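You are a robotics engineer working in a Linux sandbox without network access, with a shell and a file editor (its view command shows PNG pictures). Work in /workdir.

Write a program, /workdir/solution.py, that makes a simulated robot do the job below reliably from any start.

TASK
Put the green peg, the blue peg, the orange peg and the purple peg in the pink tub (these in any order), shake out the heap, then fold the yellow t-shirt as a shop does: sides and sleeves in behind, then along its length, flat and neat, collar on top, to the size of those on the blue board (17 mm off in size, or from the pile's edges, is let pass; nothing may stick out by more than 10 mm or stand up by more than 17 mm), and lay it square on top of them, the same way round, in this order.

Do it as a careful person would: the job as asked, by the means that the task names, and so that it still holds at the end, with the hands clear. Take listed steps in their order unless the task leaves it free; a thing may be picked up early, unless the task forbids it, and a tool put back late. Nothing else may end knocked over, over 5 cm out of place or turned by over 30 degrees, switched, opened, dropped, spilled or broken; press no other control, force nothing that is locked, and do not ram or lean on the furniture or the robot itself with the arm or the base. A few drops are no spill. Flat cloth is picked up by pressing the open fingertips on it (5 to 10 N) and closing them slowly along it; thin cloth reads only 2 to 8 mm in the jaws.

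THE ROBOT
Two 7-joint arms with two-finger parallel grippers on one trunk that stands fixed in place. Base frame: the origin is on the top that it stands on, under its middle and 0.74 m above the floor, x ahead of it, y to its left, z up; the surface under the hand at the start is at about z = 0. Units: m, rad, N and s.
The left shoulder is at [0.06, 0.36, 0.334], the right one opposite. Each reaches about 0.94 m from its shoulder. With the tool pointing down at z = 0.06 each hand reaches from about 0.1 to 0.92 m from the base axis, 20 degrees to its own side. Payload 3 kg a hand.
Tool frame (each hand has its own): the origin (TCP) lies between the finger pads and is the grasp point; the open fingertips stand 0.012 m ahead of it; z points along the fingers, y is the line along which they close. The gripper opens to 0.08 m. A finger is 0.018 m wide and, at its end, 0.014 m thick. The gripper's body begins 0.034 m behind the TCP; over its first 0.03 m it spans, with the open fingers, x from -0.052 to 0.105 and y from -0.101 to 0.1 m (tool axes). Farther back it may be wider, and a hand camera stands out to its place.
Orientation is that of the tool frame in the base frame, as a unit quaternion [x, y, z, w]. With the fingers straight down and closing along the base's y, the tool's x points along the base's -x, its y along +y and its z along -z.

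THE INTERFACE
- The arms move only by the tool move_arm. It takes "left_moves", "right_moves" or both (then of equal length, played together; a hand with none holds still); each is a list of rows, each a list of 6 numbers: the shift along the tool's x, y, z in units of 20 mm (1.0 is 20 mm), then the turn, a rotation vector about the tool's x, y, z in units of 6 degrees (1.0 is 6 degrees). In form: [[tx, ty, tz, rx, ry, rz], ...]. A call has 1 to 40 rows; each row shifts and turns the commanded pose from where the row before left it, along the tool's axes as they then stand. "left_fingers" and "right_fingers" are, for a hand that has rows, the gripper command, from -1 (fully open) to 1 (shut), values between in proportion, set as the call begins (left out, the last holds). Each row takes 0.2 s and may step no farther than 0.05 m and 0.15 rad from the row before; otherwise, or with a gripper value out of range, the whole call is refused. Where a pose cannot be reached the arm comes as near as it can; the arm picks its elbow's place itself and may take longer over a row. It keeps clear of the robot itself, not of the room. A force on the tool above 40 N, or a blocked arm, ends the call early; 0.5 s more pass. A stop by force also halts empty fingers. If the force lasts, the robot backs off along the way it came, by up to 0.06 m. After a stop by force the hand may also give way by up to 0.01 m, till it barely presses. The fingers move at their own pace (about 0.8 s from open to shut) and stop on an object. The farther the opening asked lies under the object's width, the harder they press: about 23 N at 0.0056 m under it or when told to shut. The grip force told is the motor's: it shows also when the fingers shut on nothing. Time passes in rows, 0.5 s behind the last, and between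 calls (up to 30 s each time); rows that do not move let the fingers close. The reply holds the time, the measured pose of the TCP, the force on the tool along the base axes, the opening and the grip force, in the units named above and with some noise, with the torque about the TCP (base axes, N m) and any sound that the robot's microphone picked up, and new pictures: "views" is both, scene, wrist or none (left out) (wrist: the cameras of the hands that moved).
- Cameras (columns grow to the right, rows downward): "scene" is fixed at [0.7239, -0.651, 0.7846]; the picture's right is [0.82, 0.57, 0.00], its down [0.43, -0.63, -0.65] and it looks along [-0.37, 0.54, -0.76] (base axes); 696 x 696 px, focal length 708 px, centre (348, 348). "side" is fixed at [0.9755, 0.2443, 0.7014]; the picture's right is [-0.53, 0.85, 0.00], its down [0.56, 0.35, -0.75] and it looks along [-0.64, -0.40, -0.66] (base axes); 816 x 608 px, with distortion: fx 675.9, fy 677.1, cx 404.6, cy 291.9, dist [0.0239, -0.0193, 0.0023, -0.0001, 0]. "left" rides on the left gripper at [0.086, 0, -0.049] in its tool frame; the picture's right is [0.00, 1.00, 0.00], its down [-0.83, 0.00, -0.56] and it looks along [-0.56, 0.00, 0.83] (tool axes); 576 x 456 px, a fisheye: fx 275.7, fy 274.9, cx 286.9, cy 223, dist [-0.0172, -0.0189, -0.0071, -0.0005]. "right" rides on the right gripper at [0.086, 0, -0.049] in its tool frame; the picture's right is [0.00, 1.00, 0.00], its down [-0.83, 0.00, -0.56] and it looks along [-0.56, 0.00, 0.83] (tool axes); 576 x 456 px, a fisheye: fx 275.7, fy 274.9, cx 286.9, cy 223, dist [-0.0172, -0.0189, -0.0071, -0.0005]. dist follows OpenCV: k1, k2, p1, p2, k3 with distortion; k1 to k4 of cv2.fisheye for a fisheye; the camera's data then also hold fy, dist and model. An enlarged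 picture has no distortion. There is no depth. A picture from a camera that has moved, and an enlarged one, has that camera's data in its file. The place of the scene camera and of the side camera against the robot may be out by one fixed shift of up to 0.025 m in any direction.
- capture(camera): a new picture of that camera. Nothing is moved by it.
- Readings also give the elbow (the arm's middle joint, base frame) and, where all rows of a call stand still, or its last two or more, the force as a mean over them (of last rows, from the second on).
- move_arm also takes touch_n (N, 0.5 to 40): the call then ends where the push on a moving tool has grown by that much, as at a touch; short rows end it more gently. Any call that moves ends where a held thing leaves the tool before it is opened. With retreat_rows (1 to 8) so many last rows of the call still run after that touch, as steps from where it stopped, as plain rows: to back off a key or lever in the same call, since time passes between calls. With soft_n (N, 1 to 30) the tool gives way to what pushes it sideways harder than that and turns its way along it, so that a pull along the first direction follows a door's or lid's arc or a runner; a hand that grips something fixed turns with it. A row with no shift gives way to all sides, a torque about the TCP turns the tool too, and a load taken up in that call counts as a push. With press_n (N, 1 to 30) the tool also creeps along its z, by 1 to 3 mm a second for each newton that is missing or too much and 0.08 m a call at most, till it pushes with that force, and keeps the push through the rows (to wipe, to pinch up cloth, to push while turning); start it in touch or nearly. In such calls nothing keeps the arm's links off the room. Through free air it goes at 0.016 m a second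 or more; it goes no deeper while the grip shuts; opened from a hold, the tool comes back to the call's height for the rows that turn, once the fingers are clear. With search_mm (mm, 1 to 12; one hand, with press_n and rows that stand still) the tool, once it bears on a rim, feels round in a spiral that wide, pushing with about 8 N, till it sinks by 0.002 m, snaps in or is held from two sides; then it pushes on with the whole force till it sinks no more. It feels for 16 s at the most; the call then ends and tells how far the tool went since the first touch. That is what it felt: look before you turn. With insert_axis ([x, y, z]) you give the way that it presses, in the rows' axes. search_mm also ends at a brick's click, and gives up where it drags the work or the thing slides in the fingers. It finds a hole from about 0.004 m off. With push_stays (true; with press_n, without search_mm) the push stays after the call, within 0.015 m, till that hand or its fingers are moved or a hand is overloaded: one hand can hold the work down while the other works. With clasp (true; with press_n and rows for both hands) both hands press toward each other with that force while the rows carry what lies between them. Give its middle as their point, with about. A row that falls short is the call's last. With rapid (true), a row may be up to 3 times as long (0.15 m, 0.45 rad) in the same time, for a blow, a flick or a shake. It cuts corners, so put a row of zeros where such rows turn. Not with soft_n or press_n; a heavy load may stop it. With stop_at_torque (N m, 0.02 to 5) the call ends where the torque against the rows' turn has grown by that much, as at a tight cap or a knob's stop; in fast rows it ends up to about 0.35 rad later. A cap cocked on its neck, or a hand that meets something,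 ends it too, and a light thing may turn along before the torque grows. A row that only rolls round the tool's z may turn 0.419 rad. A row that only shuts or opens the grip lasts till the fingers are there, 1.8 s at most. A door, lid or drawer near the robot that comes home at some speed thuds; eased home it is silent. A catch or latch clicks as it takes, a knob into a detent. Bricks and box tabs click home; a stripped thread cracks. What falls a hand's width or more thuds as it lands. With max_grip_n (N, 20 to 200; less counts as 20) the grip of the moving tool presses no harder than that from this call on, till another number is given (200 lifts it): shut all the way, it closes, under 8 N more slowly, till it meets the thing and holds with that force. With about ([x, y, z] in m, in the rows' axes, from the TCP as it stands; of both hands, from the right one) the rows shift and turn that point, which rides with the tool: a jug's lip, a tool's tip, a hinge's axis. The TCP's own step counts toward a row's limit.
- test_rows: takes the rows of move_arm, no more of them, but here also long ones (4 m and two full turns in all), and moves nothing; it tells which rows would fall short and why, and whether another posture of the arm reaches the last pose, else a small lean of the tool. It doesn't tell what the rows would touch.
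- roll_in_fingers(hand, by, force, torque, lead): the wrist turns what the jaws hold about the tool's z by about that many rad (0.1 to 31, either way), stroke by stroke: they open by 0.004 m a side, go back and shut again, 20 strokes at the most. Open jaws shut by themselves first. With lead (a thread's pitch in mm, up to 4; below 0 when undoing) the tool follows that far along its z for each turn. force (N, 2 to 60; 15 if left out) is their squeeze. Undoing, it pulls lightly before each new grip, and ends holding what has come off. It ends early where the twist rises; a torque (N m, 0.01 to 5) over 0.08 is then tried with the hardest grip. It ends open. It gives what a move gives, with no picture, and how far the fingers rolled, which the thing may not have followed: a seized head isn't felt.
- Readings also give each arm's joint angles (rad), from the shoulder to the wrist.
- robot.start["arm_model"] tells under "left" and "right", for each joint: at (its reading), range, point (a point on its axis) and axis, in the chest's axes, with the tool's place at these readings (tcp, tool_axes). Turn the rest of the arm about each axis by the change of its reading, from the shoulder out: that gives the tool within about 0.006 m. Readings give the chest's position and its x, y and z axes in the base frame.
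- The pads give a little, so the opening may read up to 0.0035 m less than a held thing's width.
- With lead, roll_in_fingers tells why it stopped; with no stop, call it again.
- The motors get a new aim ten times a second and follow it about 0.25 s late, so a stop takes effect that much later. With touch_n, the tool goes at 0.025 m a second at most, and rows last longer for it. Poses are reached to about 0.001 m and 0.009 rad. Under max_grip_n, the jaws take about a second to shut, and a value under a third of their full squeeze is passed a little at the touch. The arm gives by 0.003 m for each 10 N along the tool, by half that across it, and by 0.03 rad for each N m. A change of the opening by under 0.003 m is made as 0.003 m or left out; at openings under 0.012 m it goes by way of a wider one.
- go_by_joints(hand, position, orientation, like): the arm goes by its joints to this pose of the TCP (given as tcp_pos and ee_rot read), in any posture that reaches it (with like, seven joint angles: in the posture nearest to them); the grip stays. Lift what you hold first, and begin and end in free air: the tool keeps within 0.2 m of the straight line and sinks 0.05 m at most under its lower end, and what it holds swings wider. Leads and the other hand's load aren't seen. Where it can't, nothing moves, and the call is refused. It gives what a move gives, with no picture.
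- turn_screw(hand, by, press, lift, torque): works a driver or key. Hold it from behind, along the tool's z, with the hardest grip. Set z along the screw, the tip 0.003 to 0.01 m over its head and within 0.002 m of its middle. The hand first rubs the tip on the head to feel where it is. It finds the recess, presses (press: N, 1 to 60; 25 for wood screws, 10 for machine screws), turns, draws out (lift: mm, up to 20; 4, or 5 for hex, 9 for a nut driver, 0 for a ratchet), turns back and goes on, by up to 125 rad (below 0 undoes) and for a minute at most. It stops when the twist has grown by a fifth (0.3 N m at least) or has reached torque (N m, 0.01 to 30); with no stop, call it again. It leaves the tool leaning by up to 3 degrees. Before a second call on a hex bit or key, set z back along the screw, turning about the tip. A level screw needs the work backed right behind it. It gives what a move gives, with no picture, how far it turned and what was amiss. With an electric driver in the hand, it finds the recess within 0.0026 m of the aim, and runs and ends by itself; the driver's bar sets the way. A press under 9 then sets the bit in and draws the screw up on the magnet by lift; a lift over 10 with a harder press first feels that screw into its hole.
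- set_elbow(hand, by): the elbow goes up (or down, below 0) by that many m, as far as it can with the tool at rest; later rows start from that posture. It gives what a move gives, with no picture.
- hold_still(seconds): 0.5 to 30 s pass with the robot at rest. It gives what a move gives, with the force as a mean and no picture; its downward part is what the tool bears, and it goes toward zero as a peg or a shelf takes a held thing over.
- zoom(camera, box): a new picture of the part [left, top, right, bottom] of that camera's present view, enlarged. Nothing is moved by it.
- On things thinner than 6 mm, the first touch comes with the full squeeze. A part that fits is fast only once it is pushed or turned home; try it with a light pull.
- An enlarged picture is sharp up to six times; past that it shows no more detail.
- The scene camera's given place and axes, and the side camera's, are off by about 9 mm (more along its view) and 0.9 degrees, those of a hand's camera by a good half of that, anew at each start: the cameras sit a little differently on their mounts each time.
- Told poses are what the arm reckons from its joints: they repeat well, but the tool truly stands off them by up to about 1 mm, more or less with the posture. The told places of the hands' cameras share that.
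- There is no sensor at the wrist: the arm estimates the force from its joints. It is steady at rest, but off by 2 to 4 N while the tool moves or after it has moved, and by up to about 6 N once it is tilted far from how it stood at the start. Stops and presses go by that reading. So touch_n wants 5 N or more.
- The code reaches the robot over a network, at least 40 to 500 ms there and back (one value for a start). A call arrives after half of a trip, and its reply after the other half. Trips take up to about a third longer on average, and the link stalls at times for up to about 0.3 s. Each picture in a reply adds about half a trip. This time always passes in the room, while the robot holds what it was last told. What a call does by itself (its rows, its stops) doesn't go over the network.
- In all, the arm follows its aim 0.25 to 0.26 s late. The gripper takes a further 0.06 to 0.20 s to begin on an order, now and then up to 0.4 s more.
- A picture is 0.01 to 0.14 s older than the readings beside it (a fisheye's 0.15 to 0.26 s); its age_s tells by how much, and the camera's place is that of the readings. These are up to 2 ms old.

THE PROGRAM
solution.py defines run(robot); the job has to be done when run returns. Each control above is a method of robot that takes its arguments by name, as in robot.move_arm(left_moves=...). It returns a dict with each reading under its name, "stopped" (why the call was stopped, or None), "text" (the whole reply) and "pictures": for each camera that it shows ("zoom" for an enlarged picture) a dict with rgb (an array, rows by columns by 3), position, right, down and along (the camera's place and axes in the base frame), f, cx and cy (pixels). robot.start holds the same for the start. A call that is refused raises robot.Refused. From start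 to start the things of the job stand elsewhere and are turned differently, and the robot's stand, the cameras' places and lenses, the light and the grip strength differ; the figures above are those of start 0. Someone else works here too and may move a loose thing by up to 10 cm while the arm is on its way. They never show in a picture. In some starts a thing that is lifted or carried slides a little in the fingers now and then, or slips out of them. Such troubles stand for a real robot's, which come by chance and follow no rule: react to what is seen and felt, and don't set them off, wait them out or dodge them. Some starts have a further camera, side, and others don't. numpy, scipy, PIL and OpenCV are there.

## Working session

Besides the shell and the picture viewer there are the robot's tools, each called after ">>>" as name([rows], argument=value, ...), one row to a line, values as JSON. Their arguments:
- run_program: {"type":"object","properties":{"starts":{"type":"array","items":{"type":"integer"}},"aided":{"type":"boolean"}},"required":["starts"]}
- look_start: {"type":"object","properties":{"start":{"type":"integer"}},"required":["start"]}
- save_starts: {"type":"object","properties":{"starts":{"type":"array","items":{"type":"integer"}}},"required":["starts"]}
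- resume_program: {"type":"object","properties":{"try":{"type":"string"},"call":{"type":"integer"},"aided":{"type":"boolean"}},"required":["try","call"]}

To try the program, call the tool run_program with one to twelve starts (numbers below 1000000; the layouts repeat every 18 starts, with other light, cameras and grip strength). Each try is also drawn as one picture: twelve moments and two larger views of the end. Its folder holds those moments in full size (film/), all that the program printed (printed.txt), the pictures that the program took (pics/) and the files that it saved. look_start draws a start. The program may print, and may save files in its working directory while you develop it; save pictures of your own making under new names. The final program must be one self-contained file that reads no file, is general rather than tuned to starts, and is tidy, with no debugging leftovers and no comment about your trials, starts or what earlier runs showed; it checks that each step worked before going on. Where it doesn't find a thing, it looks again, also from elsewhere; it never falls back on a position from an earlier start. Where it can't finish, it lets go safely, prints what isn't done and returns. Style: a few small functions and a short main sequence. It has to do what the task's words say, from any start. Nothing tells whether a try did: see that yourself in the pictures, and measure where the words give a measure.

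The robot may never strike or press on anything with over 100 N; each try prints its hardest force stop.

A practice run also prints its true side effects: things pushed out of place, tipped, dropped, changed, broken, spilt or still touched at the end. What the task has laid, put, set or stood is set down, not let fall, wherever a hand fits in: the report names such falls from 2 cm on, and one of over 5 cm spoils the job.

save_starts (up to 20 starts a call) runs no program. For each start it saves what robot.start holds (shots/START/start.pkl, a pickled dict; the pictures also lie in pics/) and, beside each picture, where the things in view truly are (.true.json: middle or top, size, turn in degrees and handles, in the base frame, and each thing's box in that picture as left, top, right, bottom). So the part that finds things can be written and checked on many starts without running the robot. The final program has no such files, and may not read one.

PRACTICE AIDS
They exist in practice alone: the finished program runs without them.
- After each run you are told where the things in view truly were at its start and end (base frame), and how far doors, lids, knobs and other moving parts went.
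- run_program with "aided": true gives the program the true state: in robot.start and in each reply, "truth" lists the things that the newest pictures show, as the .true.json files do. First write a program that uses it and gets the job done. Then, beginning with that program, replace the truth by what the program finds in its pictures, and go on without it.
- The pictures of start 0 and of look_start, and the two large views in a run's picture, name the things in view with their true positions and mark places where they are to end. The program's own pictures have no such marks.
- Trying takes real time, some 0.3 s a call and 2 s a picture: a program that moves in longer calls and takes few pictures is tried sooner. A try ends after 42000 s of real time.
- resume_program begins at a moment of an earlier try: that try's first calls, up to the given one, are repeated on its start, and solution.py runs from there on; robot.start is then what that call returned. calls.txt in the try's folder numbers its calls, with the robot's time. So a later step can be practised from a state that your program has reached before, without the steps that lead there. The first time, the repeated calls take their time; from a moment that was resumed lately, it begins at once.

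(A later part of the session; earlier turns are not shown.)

```bash
cd /workdir; cat src/p1_core.py
```

```text
"""Put four pegs in a tub, shake out a t-shirt, fold it and lay it on a pile.

A pose is [x, y, z, yaw, pitch, roll] (m, degrees). With no pitch or roll the fingers point down and close along
yaw + 90, and the hand's camera looks toward yaw; a positive pitch raises the camera's side.
"""
import copy
import itertools
import re
from collections import namedtuple
from contextlib import suppress

import cv2
import numpy as np
from scipy import ndimage
from scipy.optimize import least_squares
from scipy.spatial.transform import Rotation

HANDS = ("left", "right")
SIDES = {"left": 1, "right": -1}
SHOULDER = {"left": np.array([0.06, 0.36, 0.334]), "right": np.array([0.06, -0.36, 0.334])}
WRIST_MIDDLE = {"left": -47, "right": 45}  # yaw, from the arm's bearing, in the middle of the last joint's range
PARK = {"left": np.array([0.3, 0.66, 0.32, 0, 0, 0]), "right": np.array([0.38, -0.58, 0.32, 15, 0, 0])}
DOWN = Rotation.from_quat([0, 1, 0, 0])
LENS = np.array([0.086, 0, -0.049])
TRAVEL_Z = 0.15
FOLDED = 0.228  # the least distance of a wrist from its shoulder, unless the elbow swings aside
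BOTH_HANDS = 0.915  # the farthest from either shoulder that the two hands can lay a shirt
# Spheres (x, y, z, radius; tool frame) that enclose a gripper and its wrist.
HAND_SPHERES = np.array([[0, y, -0.066, 0.04] for y in (-0.07, -0.025, 0.025, 0.07)]
                        + [[0, 0, z, 0.055] for z in (-0.13, -0.19, -0.25)]
                        + [[0, y, -0.01, 0.025] for y in (-0.025, 0.025)]
                        + [[0.08, 0, -0.06, 0.035], [-0.028, 0, -0.055, 0.03], [-0.058, 0, -0.13, 0.04]])
# The mast and the arms' bases as upright posts with round tops: x, y, height, radius.
POSTS = np.array([[0, 0, 0.05, 0.055], [0, 0, 0.9, 0.03]]
                 + [[0.06, y, *size] for y in (0.36, -0.36) for size in ((0.1, 0.108), (0.36, 0.075))])
# Points on the underside of a gripper's body, camera and fingers.
UNDERSIDE = np.array([[x, y, -0.034] for x in (-0.022, 0.022) for y in np.linspace(-0.101, 0.101, 11)]
                     + [[x, y, -0.06] for x in (-0.032, 0.032) for y in np.linspace(-0.101, 0.101, 5)]
                     + [[x, y, -0.034] for x in (-0.052, 0.05, 0.08, 0.105) for y in (-0.022, 0.022)]
                     + [[x, y, 0.003] for x in (-0.009, 0.009) for y in (-0.028, 0, 0.028)])


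class Trouble(Exception):
    """A step did not go as planned."""


class OutOfReach(Trouble):
    """An arm fell short of where it was sent."""


# ---------------------------------------------------------------- geometry

def heading(degrees):
    return np.stack([np.cos(np.radians(degrees)), np.sin(np.radians(degrees))], -1)


def bearing(vector):
    return np.degrees(np.arctan2(vector[..., 1], vector[..., 0]))


def wrap(degrees):
    return (degrees + 180) % 360 - 180


def near(yaw, other):
    """The same line as yaw, counted nearest to another bearing."""
    return other + wrap(2 * (yaw - other)) / 2


def norm(vectors):
    return np.linalg.norm(vectors, axis=-1)


def unit(vectors):
    return vectors / (norm(vectors)[..., None] + 1e-12)


def pose_at(xy, z, yaw=0.0, pitch=0.0, roll=0.0):
    return np.array([xy[0], xy[1], z, yaw, pitch, roll], float)


def raised(pose, z):
    return pose_at(pose, z, *pose[3:])


def rotation(poses):
    return Rotation.from_euler("ZYX", poses[..., 3:], degrees=True) * DOWN


def on_tool(poses, points):
    """Base coordinates of points that ride with the tool, for each pose."""
    return poses[:, None, :3] + np.einsum("nij,kj->nki", rotation(poses).as_matrix(), points)


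def wrist_turn(hand, poses):
    """How far the last joint stands from the middle of its range."""
    return poses[..., 3] - bearing(poses[..., :2] - SHOULDER[hand][:2]) - WRIST_MIDDLE[hand]


def arm_joints(hand, poses):
    """With the elbow up: the wrist's centre and the elbow, from the shoulder, and the last joint's turn."""
    frames = rotation(poses).as_matrix()
    axis = frames[..., 2]
    flange = poses[:, :3] - 0.207 * axis - SHOULDER[hand]
    forearm = unit(flange * [1, 1, 0]) - [0, 0, 0.3]
    for _ in range(3):
        offset = unit(forearm - axis * np.sum(forearm * axis, 1, keepdims=True))
        wrist = flange - 0.088 * offset
        along = np.clip((norm(wrist) ** 2 - 0.0476) / (2 * norm(wrist)), -0.32, 0.32)[:, None]
        up = unit([0, 0, 1] - unit(wrist) * unit(wrist)[:, 2:])
        elbow = unit(wrist) * along + up * np.sqrt(0.3266 ** 2 - along ** 2)
        forearm = unit(wrist - elbow) + 0.1 * up
    turn = -bearing(-np.einsum("ni,nij->nj", offset, frames)[:, :2] * [1, -1]) - WRIST_MIDDLE[hand]
    return wrist, elbow, wrist_turn(hand, poses) + wrap(turn - wrist_turn(hand, poses))


def unwound(hand, pose):
    """The same pose with its yaw counted within the last joint's range."""
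    turn = arm_joints(hand, pose[None])[2][0]
    return pose + [0, 0, 0, wrap(turn) - turn, 0, 0]


def reach_margin(hand, poses, folded=FOLDED):
    """About how many metres the poses lie inside what the arm reaches."""
    wrist, _, turn = arm_joints(hand, poses)
    return np.min([norm(wrist) - folded, 0.7 - norm(wrist), (155 - abs(turn)) / 500, (78 - abs(poses[:, 4])) / 100], 0)


def arm_spheres(hand, poses):
    """Centres and radii of spheres round the hand and the forearm."""
    wrist, elbow = arm_joints(hand, poses)[:2]
    forearm = SHOULDER[hand] + wrist[:, None] + np.linspace(0, 1, 5)[:, None] * (elbow - wrist)[:, None]
    return (np.concatenate([on_tool(poses, HAND_SPHERES[:, :3]), forearm], 1),
            np.concatenate([HAND_SPHERES[:, 3], [0.075] * 5]))


def arms_apart(paths):
    """The distance between the two arms at each step of their paths."""
    (left, left_radii), (right, right_radii) = (arm_spheres(hand, paths[hand]) for hand in HANDS)
    squares = norm(left)[..., None] ** 2 + norm(right)[:, None] ** 2 - 2 * left @ right.swapaxes(1, 2)
    return (np.sqrt(abs(squares)) - left_radii[:, None] - right_radii).min((1, 2))


def body_margin(poses):
    """The distance of a gripper from the mast and from the arms' bases."""
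    centres = on_tool(poses, HAND_SPHERES[:, :3])[:, :, None]
    offsets = centres - np.concatenate([np.broadcast_to(POSTS[:, :2], centres.shape[:2] + (len(POSTS), 2)),
                                        np.minimum(centres[..., 2:], POSTS[:, 2:3])], -1)
    return (norm(offsets) - POSTS[:, 3] - HAND_SPHERES[:, 3:]).min((1, 2))


def part(ways, first, last=None):
    return {hand: way[first:last] for hand, way in ways.items()}


def interpolate(waypoints, step=0.048, turn=0.145):
    """Rows for each hand from its first waypoint through the others, the hands keeping time."""
    rows = {hand: [] for hand in waypoints}
    for legs in zip(*(zip(way[:-1], way[1:]) for way in waypoints.values())):
        need = max(max(norm(b[:3] - a[:3]) / step, np.radians(np.hypot(*(b - a)[4:]) + abs(b[3] - a[3])) / turn)
                   for a, b in legs)
        for hand, (a, b) in zip(waypoints, legs):
            rows[hand] += list(np.linspace(a, b, max(1, int(np.ceil(need))) + 1)[1:])
    return {hand: np.array(path) for hand, path in rows.items()}


def swing(hand, start, end):
    """Waypoints through free air: up, round the shoulder, and down."""
    a, b = (np.r_[norm(p[:2] - SHOULDER[hand][:2]), bearing(p[:2] - SHOULDER[hand][:2]), max(p[2], TRAVEL_Z), p[3:]]
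            for p in (start, end))
    arc = [pose_at(SHOULDER[hand][:2] + p[0] * heading(p[1]), *p[2:]) for p in np.linspace(a, b, 3)]
    return [start] + arc + [end]


def camera_at(hand, position, yaw, pitch=22):
    """The pose that puts the hand's camera at a position."""
    pose = pose_at(position, position[2], yaw, pitch)
    pose[:3] -= rotation(pose).apply(LENS)
    return unwound(hand, pose)


# ---------------------------------------------------------------- moving

class Arms:
    """The robot's two arms; every move is checked before and after."""

    def __init__(self, robot):
        self.robot, self.state, self.table, self.closed = robot, robot.start, None, set()

    def pose(self, hand):
        angles = (Rotation.from_quat(self.state[hand + "_ee_rot"]) * DOWN.inv()).as_euler("ZYX", degrees=True)
        return unwound(hand, np.r_[self.state[hand + "_tcp_pos"], angles])

    def opening(self, hand):
        return self.state[hand + "_finger_gap"]

    def clear(self, paths):
        """Whether the arms stay apart, or come no closer than at the ends of their paths."""
        count = len(next(iter(paths.values())))
        gaps = arms_apart({hand: np.vstack([self.pose(hand), paths.get(hand, [self.pose(hand)] * count)]) for hand in HANDS})
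        return gaps.min() > min(0.013, gaps[0], gaps[-1]) - 0.003

    def rows(self, paths):
        """Paths of poses as the robot's rows."""
        rows = {}
        for hand, path in paths.items():
            poses = np.vstack([self.pose(hand), path])
            turns = rotation(poses)
            shifts = turns[:-1].inv().apply(np.diff(poses[:, :3], axis=0)) / 0.02
            rows[hand + "_moves"] = np.c_[shifts, (turns[:-1].inv() * turns[1:]).as_rotvec(True) / 6].tolist()
        return rows

    def holds(self, hand):
        return hand in self.closed and self.opening(hand) > 0.0006

    def route(self, waypoints, step=0.048):
        """Rows through waypoints; they rise over things, and bulge where an arm would fold too tightly between them."""
        paths = interpolate({hand: [self.pose(hand), *way] for hand, way in waypoints.items()}, step)
        for hand, path in paths.items():
            least = min(FOLDED, *norm(arm_joints(hand, np.array([self.pose(hand), *waypoints[hand]]))[0]))
            cramp = (least - norm(arm_joints(hand, path)[0])).clip(0)
            path[:, :2] += 1.2 * cramp[:, None] * unit(path[:, :2] - SHOULDER[hand][:2])
            path[:, 2] -= self.table.headroom(path).clip(None, 0) if self.table else 0
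        return interpolate({hand: [self.pose(hand), *path] for hand, path in paths.items()}, 0.049, 0.148)

    def shortfall(self, waypoints, steps=(0.048, 0.06, 0.08, 0.12, 0.3)):
        """About how far the arms would fall short of waypoints; nothing moves."""
        for step in steps:
            paths = interpolate({hand: [self.pose(hand), *way] for hand, way in waypoints.items()}, step, max(3 * step, 0.145))
            if all(len(path) <= 40 for path in paths.values()):
                break
        text = self.robot.test_rows(**self.rows(part(paths, 0, 40)))["text"]
        return sum(0.004 * rows.count(",") + float(metres) + 0.1 * float(radians) for rows, metres, radians
                   in re.findall(r"short: row ([\d, ]+).*?by ([\d.]+) m and ([\d.]+) rad", text))

    def raise_elbows(self, hands, allowed=0.035):
        for hand in hands:
            sag = SHOULDER[hand][2] + arm_joints(hand, self.pose(hand)[None])[1][0, 2] - self.state[hand + "_elbow"][2]
            if sag > allowed:
                self.state = self.robot.set_elbow(hand=hand, by=float(sag + 0.02))

    def twisted(self, hand):
        return (np.abs(self.state[hand + "_joint angles"])[[2, 4]] > [0.7, 1.2]).any()

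    def untwist(self, hand, goal):
        """Take a hand through free air by its joints, into the plain posture with the elbow up."""
        side, out = SIDES[hand], bearing(goal[:2] - SHOULDER[hand][:2])
        like = np.radians([-side * out, -17, 0, 137, 0, 57, side * (goal[3] - out)])
        with suppress(self.robot.Refused):
            self.state = self.robot.go_by_joints(hand=hand, position=goal[:3].tolist(), like=like.tolist(),
                                                 orientation=rotation(goal).as_quat().tolist())

    def play(self, paths, opening=None, views="none", **options):
        """Run rows of poses, past any that are just out of reach; raise Trouble where the arms don't get there.

        With cloth in both hands a near miss is let pass, and a blocked arm gets one more try."""
        if opening is not None:
            self.closed = self.closed | set(paths) if opening == 0 else self.closed - set(paths)
        fingers = {hand + "_fingers": float(np.clip(1 - opening / 0.04, -1, 1)) for hand in paths if opening is not None}
        laden = all(map(self.holds, HANDS))
        for attempt in range(6):
            count = len(next(iter(paths.values())))
            try:
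                self.state = self.robot.move_arm(**self.rows(part(paths, 0, 40)), **fingers, **options,
                                                 views=views if count <= 40 else "none")
            except self.robot.Refused as refusal:
                raise Trouble(f"a move was refused: {refusal}")
            stopped = self.state["stopped"]
            if stopped and ("touch_n" in options or opening == 0):
                return
            if stopped and not (laden and attempt == 0 and "blocked" in stopped):
                raise Trouble(f"a move was stopped: {stopped}")
            done = min([count, 40, *map(int, re.findall(r"(?:the arm can:|stopped in) row (\d+)", self.state["text"]))])
            miss = max(norm(self.pose(hand)[:3] - path[done - 1, :3]) for hand, path in paths.items())
            if done == count and miss < (0.03 if laden else 0.012):
                return
            if done == count or miss > (0.05 if laden else 0.03):
                break
            self.raise_elbows(paths)
            paths = interpolate({hand: [self.pose(hand), *path[done:]] for hand, path in paths.items()}, 0.0499, 0.149)
        raise OutOfReach("a place is out of reach")

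    def follow(self, waypoints, step=0.048, **options):
        self.play(self.route(waypoints, step), **options)

    def carry(self, waypoints, step=0.025):
        """Follow waypoints slowly; if the elbows would drift astray so, raise them and take the pace that does best."""
        if self.shortfall(waypoints, [step]) > 0.005:
            self.raise_elbows(waypoints, 0)
            step = min((step, 0.036, 0.048), key=lambda step: round(self.shortfall(waypoints, [step]), 2))
        self.follow(waypoints, step)

    def shut(self, hands, **options):
        """Shut the fingers and wait for their grip."""
        for _ in range(2):
            self.play({hand: np.tile(self.pose(hand), (3, 1)) for hand in hands}, opening=0, **options)
            if all(self.state[hand + "_grip_force"] > 11 for hand in hands):
                return

    def rise(self, hand, z):
        """Raise a hand; where the other arm is in its way, it first backs off toward its own shoulder."""
        for back in (0, 0.04, 0.08):
            pose = self.pose(hand)
            aside = pose_at(pose[:2] + back * unit(SHOULDER[hand][:2] - pose[:2]), pose[2] + 0.02, *pose[3:])
            with suppress(OutOfReach):
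                return self.follow({hand: [aside, raised(aside, z)]}) if pose[2] < z - 0.02 else None

    def travel(self, goals, **options):
        """Take empty hands through free air, together or else one after the other."""
        ways = {hand: swing(hand, self.pose(hand), goal) for hand, goal in goals.items()}
        for waits in [None, *ways]:
            timed = {hand: way if waits is None else [way[0]] * 4 + way if hand == waits else way + [way[-1]] * 4
                     for hand, way in ways.items()}
            paths = self.route({hand: way[1:] + [way[-1]] for hand, way in timed.items()})
            if self.clear(paths):
                return self.play(paths, **options)
        if all(goal is PARK[hand] for hand, goal in goals.items()):
            raise Trouble("the arms are in each other's way")
        self.travel(PARK)
        paths = self.route({hand: swing(hand, self.pose(hand), goal)[1:] + [goal] for hand, goal in goals.items()})
        if not self.clear(paths):
            raise Trouble("the arms are in each other's way")
        self.play(paths, **options)
```

```bash
cd /workdir; cat src/p2_eyes.py src/p3_things.py
```

```text
# ---------------------------------------------------------------- seeing

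CELL = 0.002
# Each colour as a range of directions (degrees) and of distances from the table's own colour, in log chroma.
COLOURS = {"table": (0, 360, 0, 0.17), "yellow": (80, 135, 0.2, 9), "green": (140, 195, 0.25, 9),
           "orange": (15, 78, 0.19, 9), "blue": (195, 255, 0.6, 9), "purple": (258, 310, 0.3, 9),
           "pink": (262, 325, 0.24, 0.8), "board": (200, 240, 0.56, 0.9), "white": (205, 250, 0.3, 0.55)}


class View:
    """One picture from a hand's camera."""

    def __init__(self, eyes, hand, picture, tool):
        self.eyes, self.hand, self.picture, self.tool = eyes, hand, picture, tool
        light = np.log(cv2.GaussianBlur(picture["rgb"].astype("f4"), (0, 0), 0.7) + 8)
        self.grey, chroma = light.mean(2), -np.diff(light, axis=2)
        if hand not in eyes.table_colour:
            wood = chroma[(chroma.min(2) > 0.12) & (np.ptp(chroma, axis=2) < 0.3)]
            eyes.table_colour[hand] = np.median(wood, 0)
        self.chroma, self.sampled = (chroma - eyes.table_colour[hand]).astype("f4"), None

    def mount(self, error=None):
        """The camera's place and axes, put right by the error of its mount."""
        error = self.eyes.error[self.hand] if error is None else error
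        axes = np.array([self.picture[name] for name in ("right", "down", "along")])
        return (self.picture["position"] + self.tool.apply(error[:3]),
                Rotation.from_rotvec(self.tool.apply(error[3:])).apply(axes))

    def pixels(self, points):
        """Where points show in the picture; far outside it where the fingers hide them."""
        position, axes = self.mount()
        x, y, z = np.moveaxis((points - position) @ axes.T, -1, 0)
        scale, picture = 1 / np.maximum(z, 1e-3), self.picture
        if "dist" in picture:
            angle = np.arctan2(np.hypot(x, y), z)
            scale = angle * np.polyval([*picture["dist"][::-1], 1], angle ** 2) / (np.hypot(x, y) + 1e-9)
        pixels = np.stack([picture["cx"] + picture["f"] * scale * x,
                           picture["cy"] + picture.get("fy", picture["f"]) * scale * y], -1)
        return np.where(((y < 0.27 * z) & (z > 0.55 * np.hypot(x, y)))[..., None], pixels, -99).astype("f4")

    def sample(self, layer, grid, z):
        """A layer of the picture as it falls on a grid of places at one height; NaN where unseen."""
        pixels = self.pixels(np.dstack([grid, np.full(grid.shape[:2], z)]))
        return cv2.remap(layer, pixels, None, cv2.INTER_LINEAR, borderValue=(np.nan,) * 4)

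    def shows(self, grid, z, *colours):
        """1 where one of the colours shows on the grid, 0 where none does, NaN where unseen."""
        key = grid.shape, *grid[0, :2].ravel(), z, *self.eyes.error[self.hand]
        if not self.sampled or self.sampled[0] != key:
            chroma = self.sample(self.chroma, grid, z)
            self.sampled = key, bearing(chroma) % 360, norm(chroma)
        _, hue, strength = self.sampled
        found = [(hue >= a) & (hue <= b) & (strength >= low) & (strength < high)
                 for a, b, low, high in map(COLOURS.get, colours)]
        return np.where(np.isnan(strength), np.nan, np.any(found, 0))


def grid_about(middle, half, yaw=0.0, cell=CELL):
    """Places on the table round a point; rows run along yaw, columns to its left."""
    along, across = (np.arange(-round(h / cell), round(h / cell) + 1) * cell for h in np.broadcast_to(half, 2))
    return np.asarray(middle) + along[:, None, None] * heading(yaw) + across[None, :, None] * heading(yaw + 90)


TABLE = grid_about([0.5, 0], [0.62, 1.0], cell=0.003)


def disc(radius):
    return cv2.getStructuringElement(cv2.MORPH_ELLIPSE, (2 * radius + 1,) * 2)


def opened(mask, radius):
    return cv2.morphologyEx(mask.astype("u1"), cv2.MORPH_OPEN, disc(radius)) > 0


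def closed(mask, radius):
    return cv2.morphologyEx(mask.astype("u1"), cv2.MORPH_CLOSE, disc(radius)) > 0


def blobs(mask, least=1):
    """The connected parts of a mask with at least so many cells, the largest first."""
    count, labels, stats, _ = cv2.connectedComponentsWithStats(mask.astype("u1"))
    return [labels == i for i in sorted(range(1, count), key=lambda i: -stats[i, 4]) if stats[i, 4] >= least]


def box_round(points):
    """The smallest rectangle round points: middle, (length, width), and the bearing of its length."""
    middle, size, yaw = cv2.minAreaRect(points.astype("f4"))
    return np.array(middle), np.array(sorted(size)[::-1]), yaw if size[0] >= size[1] else yaw + 90


class Eyes:
    """The two hand cameras."""

    def __init__(self):
        self.error = {hand: np.zeros(6) for hand in HANDS}
        self.table_colour = {}

    def view(self, state, hand, name=None):
        return View(self, hand, state["pictures"][name or hand], Rotation.from_quat(state[hand + "_ee_rot"]))

    def calibrate(self, sightings):
        """Find the mounts' errors from (view, name, place) sightings of pegs that lie still."""
        rays = []
        for view, name, place in sightings:
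            position, axes = view.mount()
            rays.append(axes @ (np.r_[place, PEG_Z] - position))
        names = np.array([name for _, name, _ in sightings])

        def misses(values):
            errors, places = dict(zip(HANDS, values.reshape(2, 6) * MOUNT_PLAY)), []
            for (view, _, _), ray in zip(sightings, rays):
                position, axes = view.mount(errors[view.hand])
                way = ray @ axes
                places.append(position[:2] + way[:2] * (PEG_Z - position[2]) / way[2])
            places, weights = np.array(places), 1 / (0.0005 + 0.003 * norm(np.array(rays)))
            for name in set(names):
                places[names == name] -= np.average(places[names == name], 0, weights[names == name] ** 2)
            return np.r_[(places * weights[:, None]).ravel(), values]

        self.error = dict(zip(HANDS, least_squares(misses, np.zeros(12), loss="soft_l1").x.reshape(2, 6) * MOUNT_PLAY))


PEG_Z = 0.013
MOUNT_PLAY = np.array([0.004] * 3 + [0.007] * 3)


def pegs_in(view, colour, grid):
    """Middle and bearing of all that looks like a peg of that colour on the bare table."""
    seen, table, found = view.shows(grid, PEG_Z, colour), view.shows(grid, PEG_Z, "table") == 1, []
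    glare = view.shows(grid, PEG_Z, "yellow" if colour == "orange" else colour)
    cell = norm(grid[1, 0] - grid[0, 0])
    for blob in blobs(closed(seen + glare > 0, 1), 0.0005 / cell ** 2):
        middle, (length, width), _ = box_round(grid[blob])
        rim = (cv2.dilate(blob.astype("u1"), disc(round(0.012 / cell))) > 0) & ~blob
        shaped = 0.052 < length < 0.095 and 0.011 < width < 0.048
        if shaped and seen[blob].mean() > 0.15 and table[rim].mean() > 0.35 and not np.isnan(seen[rim]).any():
            found.append((grid[blob].mean(0), bearing(np.linalg.eigh(np.cov(grid[blob].T))[1][:, 1])))
    return found


# ---------------------------------------------------------------- the things on the table

def covered(views, grid, z, *colours):
    """The cells where some view shows one of the colours."""
    return np.any([opened(view.shows(grid, z, *colours) == 1, 1) for view in views], 0)


def agreed(views, grid, heights, *colours):
    """The cells that are seen, and where no view shows anything but these colours at any of the heights."""
    seen = np.array([view.shows(grid, z, *colours) for view in views for z in heights])
    return (seen == 1).any(0) & (seen != 0).all(0)


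def inside(grid, middle, size, yaw):
    return (abs((grid - middle) @ heading(np.array([yaw, yaw + 90])).T) < np.asarray(size) / 2).all(-1)


def hull(mask):
    return cv2.fillConvexPoly(np.zeros(mask.shape, "u1"), cv2.convexHull(cv2.findNonZero(mask.astype("u1"))), 1) > 0


class Table:
    """Where cloth may lie, and how high things stand."""

    def __init__(self, views, pile=None):
        seen = np.array([view.shows(TABLE, 0, "table", "yellow") for view in views])
        top = inside(TABLE, *box_round(TABLE[blobs(opened((seen == 1).sum(0) > 0.4 * (seen >= 0).sum(0), 4))[0]]))
        bare = closed(covered(views, TABLE, 0, "table", "yellow") & top, 5)
        tall = opened(~bare & ~covered(views, TABLE, 0.045, "table", "yellow") & top, 6)
        if pile:
            tall &= ~inside(TABLE, pile.middle, pile.size + 0.07, pile.yaw)
            bare &= ~inside(TABLE, (pile.middle + pile.in_reach()) / 2, pile.size + 0.02, pile.yaw)
        self.room = (ndimage.distance_transform_edt(bare) - ndimage.distance_transform_edt(~bare)) * 0.003
        self.height = np.zeros(bare.shape)
        self.add(cv2.dilate(tall.astype("u1"), disc(2)) > 0, 0.062)
        self.without_pile = self.height
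        if pile:
            self.set_pile(pile)

    def set_pile(self, pile):
        self.height = self.without_pile
        self.add(inside(TABLE, pile.middle, pile.size + 0.03, pile.yaw), 0.008)
        self.add(inside(TABLE, pile.middle, pile.size, pile.yaw), pile.top)

    def add(self, mask, top):
        """Enter a thing of some height, with a steep slope round it."""
        if mask.any():
            self.height = np.maximum(self.height, top - 0.009 * ndimage.distance_transform_edt(~mask))

    @staticmethod
    def read(layer, points):
        return ndimage.map_coordinates(layer, np.moveaxis(points[..., :2] - TABLE[0, 0], -1, 0) / 0.003, order=1, mode="nearest")

    def headroom(self, poses):
        """How far a gripper stays over what is under it."""
        points = on_tool(poses, UNDERSIDE)
        return (points[..., 2] - self.read(self.height, points)).min(1)


def find_tub(views, grid=TABLE):
    """The tub's middle and the bearing of a side."""
    for blob in blobs(opened(closed(covered(views, grid, 0.03, "pink"), 2), 4), 500)[:1]:
        near = grid_about(grid[blob].mean(0), 0.13)
        layers = [view.shows(near, z, "pink") for view in views for z in (0.012, 0.052)]
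        outlines = [blobs(opened(closed(layer == 1, 2), 3), 1500)[:1]
                    for layer in layers if not np.isnan(layer[norm(near - near[65, 65]) < 0.08]).any()]
        outlines = [hull(found[0]) for found in outlines if found]
        if outlines:
            body = np.mean(outlines, 0) > 0.8
            if body.any():
                middle, size, yaw = box_round(near[body])
                if 0.085 < size[1] and size[0] < 0.135:
                    return middle, yaw
    return None


class Pile:
    """The folded shirts: middle, size (length, width), top, and the bearing from collar to fold."""

    top = 0.052

    def __init__(self, views, before=None):
        boards = [box_round(TABLE[blob]) for blob in blobs(closed(covered(views, TABLE, 0.008, "board"), 5), 300)]
        boards = [board for board in boards if 0.22 < board[1][0] < 0.32 and 0.18 < board[1][1] < 0.27]
        if not boards and not before:
            raise Trouble("the blue board isn't in sight")
        middle, size, yaw = boards[0] if boards else (before.middle, before.size + 0.025, before.yaw)
        grid = grid_about(middle, size / 2 + 0.01, yaw)
        views = [view for view in views if not np.isnan(view.shows(grid, 0.04, "table")).any()]
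        if not views:
            raise Trouble("the pile isn't in full view")
        view = min(views, key=lambda view: norm(view.mount()[0][:2] - middle))
        shirts = blobs(opened(view.shows(grid, 0.04, "table", "board") == 0, 5))[0]
        spread = grid[shirts] @ heading(np.array([yaw, yaw + 90])).T
        low, high = np.percentile(spread, [0.3, 99.7], 0)
        self.middle, self.size = (low + high) / 2 @ heading(np.array([yaw, yaw + 90])), high - low
        face = view.sample(view.grey, grid_about(self.middle, self.size / 2 * [0.8, 0.6], yaw), 0.048)
        seams = np.nan_to_num(cv2.GaussianBlur(face, (0, 0), 1) - cv2.GaussianBlur(face, (0, 0), 4)) ** 2
        first, last = seams[:len(seams) // 3].mean(), seams[-len(seams) // 3:].mean()
        self.yaw = wrap(near(yaw, before.yaw) if before else yaw if first > last else yaw + 180)
        # The outline leaves out the collar's points and the rounding of the sides.
        self.middle, self.size = self.middle - 0.0055 * heading(self.yaw), self.size + [0.012, 0.008]

    def quarter(self, vector):
        """Which of the pile's four directions, counted from its own bearing, is nearest to a vector."""
        return int(np.round((bearing(vector) - self.yaw) / 90))

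    def in_reach(self):
        """Its middle, or else the nearest place along one of its axes where both hands can work on it."""
        toward = max((SHOULDER[hand][:2] - self.middle for hand in HANDS), key=norm)
        way = heading(self.yaw + 90 * self.quarter(toward))
        return self.middle + way * max(norm(toward) - BOTH_HANDS, 0) / (way @ unit(toward))
```

```bash
cd /workdir; cat src/p4_work.py src/p5_pegs.py
```

```text
# ---------------------------------------------------------------- the workplace

Plan = namedtuple("Plan", "ways lack cost")
SURVEY = [{"left": ((0.36, 0.22, 0.70), 0, 18), "right": ((0.36, -0.30, 0.70), 0, 18)},
          {"left": ((0.42, 0.52, 0.50), 20, 22), "right": ((0.46, 0.00, 0.36), 30, 15)},
          {"left": ((0.46, 0.02, 0.36), -30, 15), "right": ((0.33, -0.46, 0.45), -20, 22)},
          {"left": ((0.62, 0.12, 0.42), -180, 20), "right": ((0.46, -0.50, 0.42), 90, 18)},
          {"left": ((0.44, 0.40, 0.45), -90, 12), "right": ((0.66, -0.16, 0.42), 180, 20)}]


def margins(table, paths, folded=FOLDED):
    """For each step of the hands' paths, how far it is from each thing that limits it."""
    limits = [(arms_apart(paths) - 0.008) / 3] if len(paths) == 2 else []
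    for hand, poses in paths.items():
        limits += [reach_margin(hand, poses, folded), body_margin(poses), table.headroom(poses)]
    return np.stack(limits, -1)


def crease_dip(poses, pinch):
    """How steeply the crease that a leaning hand has pinched hangs down away from it."""
    x, z = heading(pinch[4]) * np.sign(pinch[4])
    return -np.degrees(np.arcsin(rotation(poses).apply([x, 0, z])[:, 2]))


def tilted(table, ways, grasps, spare=0.005, folded=FOLDED, dips=()):
    """Tilt the waypoints as little and as smoothly as lets the arms reach them and keep clear.

    Grasps tells, by waypoint, how firmly its yaw, pitch and roll are held; dips, how steeply the left crease should hang."""
    poses = np.stack(list(ways.values()), 1)
    count, size = len(poses), 3 * len(ways)
    blend = np.array([np.interp(np.arange(0, count - 0.9, 0.5), range(count), row) for row in np.eye(count)]).T
    samples = np.einsum("sn,nhk->shk", blend, poses)
    held = np.tile([0.06, 0.025, 0.025], (count, len(ways)))
    for index, firmness in grasps.items():
        held[index] = np.ravel([np.broadcast_to(value, len(ways)) for value in firmness], "F")
    smooth = np.diff(np.eye(count), axis=0) * 0.004 / (0.015 + norm(np.diff(poses[:, 0, :3], axis=0)))[:, None]
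    stiffness = np.vstack([np.diag(held.ravel()), np.kron(smooth, np.eye(size))])

    def lacks(tilts, probes=np.zeros((1, size))):
        probed = np.tile(samples, (len(probes), 1, 1))
        probed[..., 3:] += (blend @ tilts.reshape(count, size) + probes[:, None]).reshape(len(probed), -1, 3)
        paths = dict(zip(ways, probed.swapaxes(0, 1)))
        short = 1000 * (spare - margins(table, paths, folded))
        if dips:
            short = np.c_[short, 0.5 * (np.tile(blend @ dips, len(probes)) - crease_dip(paths["left"], ways["left"][1]))]
        return short.clip(0).reshape(len(probes), len(blend), -1)

    def slopes(tilts):
        probed = lacks(tilts, 0.2 * np.eye(size + 1, size))
        return np.vstack([np.einsum("vsk,sn->sknv", (probed[:-1] - probed[-1]) / 0.2, blend).reshape(-1, tilts.size), stiffness])

    fit = least_squares(lambda tilts: np.r_[lacks(tilts).ravel(), stiffness @ tilts], np.zeros(count * size), slopes,
                        x_scale=15, ftol=1e-3, max_nfev=60)
    poses[..., 3:] += fit.x.reshape(count, -1, 3)
    lack = lacks(fit.x)[..., :-1 if dips else None].max() / 1000 - spare
    ways = dict(zip(ways, poses.swapaxes(0, 1)))
    between = min(body_margin(path).min() for path in interpolate(ways, 0.02).values())
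    return Plan(ways, max(lack, -between - 0.005, 0), fit.cost)


def fitted(table, ways, grasps, **limits):
    """Plans, the best first, for either way round of each hand on waypoints that fix only the line of closing."""
    turned = {}
    for hand, way in ways.items():
        both = [np.array(way), np.array(way) * [1, 1, 1, 1, -1, -1] + [0, 0, 0, 180, 0, 0]]
        both = [way - [0, 0, 0, 360 * np.round(wrist_turn(hand, way).mean() / 360), 0, 0] for way in both]
        turns = [abs(wrist_turn(hand, way)).max() for way in both]
        turned[hand] = [both[i] for i in np.argsort(turns) if turns[i] <= max(175, min(turns))]
    plans = [tilted(table, dict(zip(ways, choice)), grasps, **limits) for choice in itertools.product(*turned.values())]
    return sorted(plans, key=lambda plan: round(plan.cost))


def either_hand(table, way, grasps):
    """Plans for one hand or the other, the one with the most to spare first."""
    return sorted((plan for hand in HANDS for plan in fitted(table, {hand: way}, grasps)), key=lambda plan: (
        round(plan.cost), -min(reach_margin(hand, poses).min() for hand, poses in plan.ways.items())))


class Work:
    """The arms, the cameras, and what is known of the table."""

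    def __init__(self, robot):
        self.robot, self.arms, self.eyes = robot, Arms(robot), Eyes()
        self.pile, self.pushed_from, self.shortfalls = None, None, 0

    @property
    def table(self):
        return self.arms.table

    def survey(self, stations):
        """Pictures from both hands at each station."""
        views = []
        for station in stations:
            self.arms.travel({hand: camera_at(hand, *place) for hand, place in station.items()}, views="wrist")
            views += [self.eyes.view(self.arms.state, hand) for hand in HANDS]
        return views

    def go(self, goals, **options):
        """Take these hands to their goals, and the other one out of the way."""
        arms = self.arms
        try:
            arms.travel({**PARK, **goals}, **options)
        except OutOfReach:
            for hand in HANDS:
                arms.rise(hand, 0.25)
                if arms.pose(hand)[2] > 0.2:
                    arms.untwist(hand, PARK[hand])
            arms.travel({**PARK, **goals}, **options)

    def look(self, middle, half=0.3, z=0.5):
        """An enlarged picture from over a place."""
        stands = [(hand, camera_at(hand, np.r_[middle + 0.03 * heading(yaw), z], yaw))
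                  for hand in sorted(HANDS, key=lambda hand: abs(norm(middle - SHOULDER[hand][:2]) - 0.45))
                  for yaw in bearing(middle - SHOULDER[hand][:2]) + np.array([0, -30, 30, -60, 60, -90, 90])]
        hand, pose = max(stands, key=lambda stand: margins(self.table, {
            hand: pose[None] for hand, pose in [*PARK.items(), stand]}).min().clip(None, 0.02))
        self.go({hand: pose}, views="wrist")
        view = self.eyes.view(self.arms.state, hand)
        rim = view.pixels(np.c_[middle + half * heading(np.arange(0, 360, 15)), np.zeros(24)])
        rim = rim[rim[:, 0] > -99].clip(0, view.grey.shape[::-1])
        box = [*np.floor(rim.min(0)).astype(int).tolist(), *np.ceil(rim.max(0)).astype(int).tolist()]
        view = View(self.eyes, hand, self.robot.zoom(camera=hand, box=box)["pictures"]["zoom"], view.tool)
        for hand in filter(self.arms.twisted, HANDS):
            self.arms.untwist(hand, PARK[hand])
        return view

    def let_go(self):
        """Set what the hands hold down on a free place near by, open them, and raise them."""
        arms = self.arms
        held = {hand: arms.pose(hand) for hand in HANDS if arms.holds(hand)}
        with suppress(Trouble):
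            if held and self.table and min(pose[2] for pose in held.values()) > 0.035:
                room = self.table.room * (norm(TABLE) > 0.35)
                middle, free = np.mean(list(held.values()), 0), TABLE[room > 0.7 * room.max()]
                shift, z = free[np.argmin(norm(free - middle[:2]))] - middle[:2], max(middle[2], TRAVEL_Z)
                over = {hand: pose_at(pose[:2] + shift, z, *pose[3:]) for hand, pose in held.items()}
                arms.follow({hand: [raised(held[hand], z), pose, raised(pose, 0.05)] for hand, pose in over.items()})
                arms.follow({hand: [raised(pose, 0.021)] for hand, pose in over.items()}, touch_n=8)
        for hand in held:
            with suppress(Trouble):
                arms.follow({hand: [arms.pose(hand)] * 3}, opening=0.035)
        for hand in HANDS:
            with suppress(Trouble):
                arms.rise(hand, TRAVEL_Z)

    def ready(self, plan, opening):
        """Go to a plan's beginning; gives how far the arms would fall short from there."""
        try:
            self.go({hand: way[0] for hand, way in plan.ways.items()}, opening=opening)
        except Trouble:
            return 1
        self.arms.raise_elbows(plan.ways)
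        return self.arms.shortfall(plan.ways)

    def approach(self, plans, opening, leeway=0.002):
        """Go to the beginning of the first plan that has room and is in reach, else of the nearest miss; gives its ways."""
        tight, tried = [], []
        for plan in plans:
            if plan.lack > leeway:
                tight.append(plan)
            elif len(tried) < 6:
                tried.append((self.ready(plan, opening), plan))
                if tried[-1][0] < 0.004:
                    return plan.ways
        for plan in sorted((plan for plan in tight if plan.lack < 0.025), key=lambda plan: plan.lack)[:3]:
            tried.append((self.ready(plan, opening), plan))
            if tried[-1][0] < 0.004:
                return plan.ways
        shortfall, plan = min(tried, key=lambda entry: entry[0], default=(1, None))
        if shortfall > 0.03 or plan is not tried[-1][1] and self.ready(plan, opening) > 0.03:
            raise Trouble("there is no room for the hands")
        return plan.ways


# ---------------------------------------------------------------- the pegs

PEGS = ("green", "blue", "orange", "purple")


def sightings_of(views, colour):
    """The sightings (view, middle, bearing) of a peg at the place that most views agree on."""
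    found = [(view, *peg) for view in views for peg in pegs_in(view, colour, TABLE)]
    groups = [[other for other in found if norm(other[1] - one[1]) < 0.03] for one in reversed(found)]
    return max(groups, key=len, default=[])


def loose_pegs(views):
    """Middle and bearing of each peg on the table, from the nearest view."""
    seen = {colour: sightings_of(views, colour) for colour in PEGS}
    return {colour: min(found, key=lambda s: norm(s[0].mount()[0][:2] - s[1]))[1:] for colour, found in seen.items() if found}


def peg_way(work, peg, tub, slot):
    """The hand that does it best, and its way: over the peg, at it, up, high over the tub, and just over it."""
    (middle, along), (centre, side) = peg, tub
    across = side + 45 + 90 * (slot // 2)
    place, plans = centre + heading(across) * (0.016, -0.016)[slot % 2], []
    for yaw in sorted(along + (across - 90 - along) % 180 - np.array([0, 180]), key=lambda yaw: abs(yaw - along)):
        way = [pose_at(middle, z, along) for z in (0.09, 0.018, 0.11)] + [pose_at(place, z, yaw) for z in (0.26, 0.078)]
        plans += either_hand(work.table, way, {0: (2, 0.04, 0.05), 1: (2, 0.04, 0.1), 4: (2, 0.04, 0.2)})
        if plans[0].cost < 0.5:
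            break
    (hand, way), = min(plans, key=lambda plan: round(plan.cost)).ways.items()
    way[1, 2] += 0.025 * abs(np.sin(np.radians(way[1, 5])))
    return hand, way


def close_look(view, colour, peg):
    """Where a peg lies in a view from close by; glare may leave only its shape to go by."""
    found = pegs_in(view, colour, grid_about(peg[0], 0.17))
    if not found and not np.nanmean(view.shows(grid_about(peg[0], [0.028, 0.006], peg[1]), PEG_Z, "table")) < 0.5:
        raise Trouble(f"the {colour} peg has gone from its place")
    return found[0] if found else peg


def take_peg(work, colour, peg, tub, slot):
    """Look at a peg from close by and pick it up; gives the hand and its way."""
    arms = work.arms
    for _ in range(3):
        hand, way = peg_way(work, peg, tub, slot)
        work.go({hand: way[0]}, opening=0.04, views="wrist")
        seen = close_look(work.eyes.view(arms.state, hand), colour, peg)
        shift, turn, peg = seen[0] - peg[0], near(seen[1], peg[1]) - peg[1], seen
        if norm(shift) < 0.012 and abs(turn) < 15:
            break
    else:
        raise Trouble(f"the {colour} peg doesn't lie still")
    way[:3] += [*shift, 0, turn, 0, 0]
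    arms.follow({hand: [way[0], raised(way[1], 0.04)]})
    arms.follow({hand: [way[1]]}, touch_n=10)
    if arms.pose(hand)[2] > way[1, 2] + 0.006:
        raise Trouble(f"something is in the way of the {colour} peg")
    arms.shut([hand])
    if not 0.012 < arms.opening(hand) < 0.024:
        raise Trouble(f"the {colour} peg isn't in the fingers")
    return hand, way


def tub_under(work, hand, way, tub):
    """Follow a way to over the tub and look at it, from higher up if it isn't there."""
    for lead in (way, [raised(way[-1], 0.45)]):
        work.arms.follow({hand: [*lead, lead[-1]]}, views="wrist")
        seen = find_tub([work.eyes.view(work.arms.state, hand)], grid_about(tub[0], 0.25))
        if seen:
            return seen[0], tub[1] + wrap(4 * (seen[1] - tub[1])) / 4
    raise Trouble("the tub has gone from its place")


def put_peg(work, colour, peg, tub, slot):
    """Move one peg into the tub; gives where the tub was seen."""
    arms = work.arms
    hand, way = take_peg(work, colour, peg, tub, slot)
    seen = tub_under(work, hand, way[2:4], tub)
    over = way[4] + [*(seen[0] - tub[0]), 0, seen[1] - tub[1], 0, 0]
    work.table.add(inside(TABLE, seen[0], 0.12, seen[1]), 0.057)
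    arms.follow({hand: [raised(over, 0.12), over]})
    if arms.opening(hand) < 0.012:
        raise Trouble(f"the {colour} peg has slipped out")
    arms.play(interpolate({hand: [arms.pose(hand), raised(over, (0.03, 0.042)[slot // 2])]}), touch_n=8)
    if arms.pose(hand)[2] > 0.06:
        raise Trouble("the tub has gone from its place")
    arms.play(interpolate({hand: [arms.pose(hand)] * 5 + [raised(over, 0.12)]}), opening=arms.opening(hand) + 0.008)
    return seen


def put_pegs_away(work):
    """Put the pegs in the tub; gives the last views of the table, and the pegs that are not in."""
    views = work.survey(SURVEY)
    work.eyes.calibrate([(view, colour, middle) for colour in PEGS for view, middle, _ in sightings_of(views, colour)])
    placed, loose, order = set(), loose_pegs(views), list(PEGS)
    for _ in range(7):
        work.arms.table, tub = Table(views), find_tub(views)
        for colour in [colour for colour in order if colour in loose and tub]:
            try:
                tub = put_peg(work, colour, loose[colour], tub, len(placed))
                placed.add(colour)
            except Trouble as trouble:
                print(f"Looking again: {trouble}.")
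                order.sort(key=colour.__eq__)
                work.let_go()
                break
        views = work.survey(SURVEY[2::-1] if len(placed) == len(PEGS) else SURVEY[::-1])
        loose = loose_pegs(views)
        placed -= set(loose)
        if not loose and tub:
            break
    return views, [colour for colour in PEGS if colour not in placed]
```

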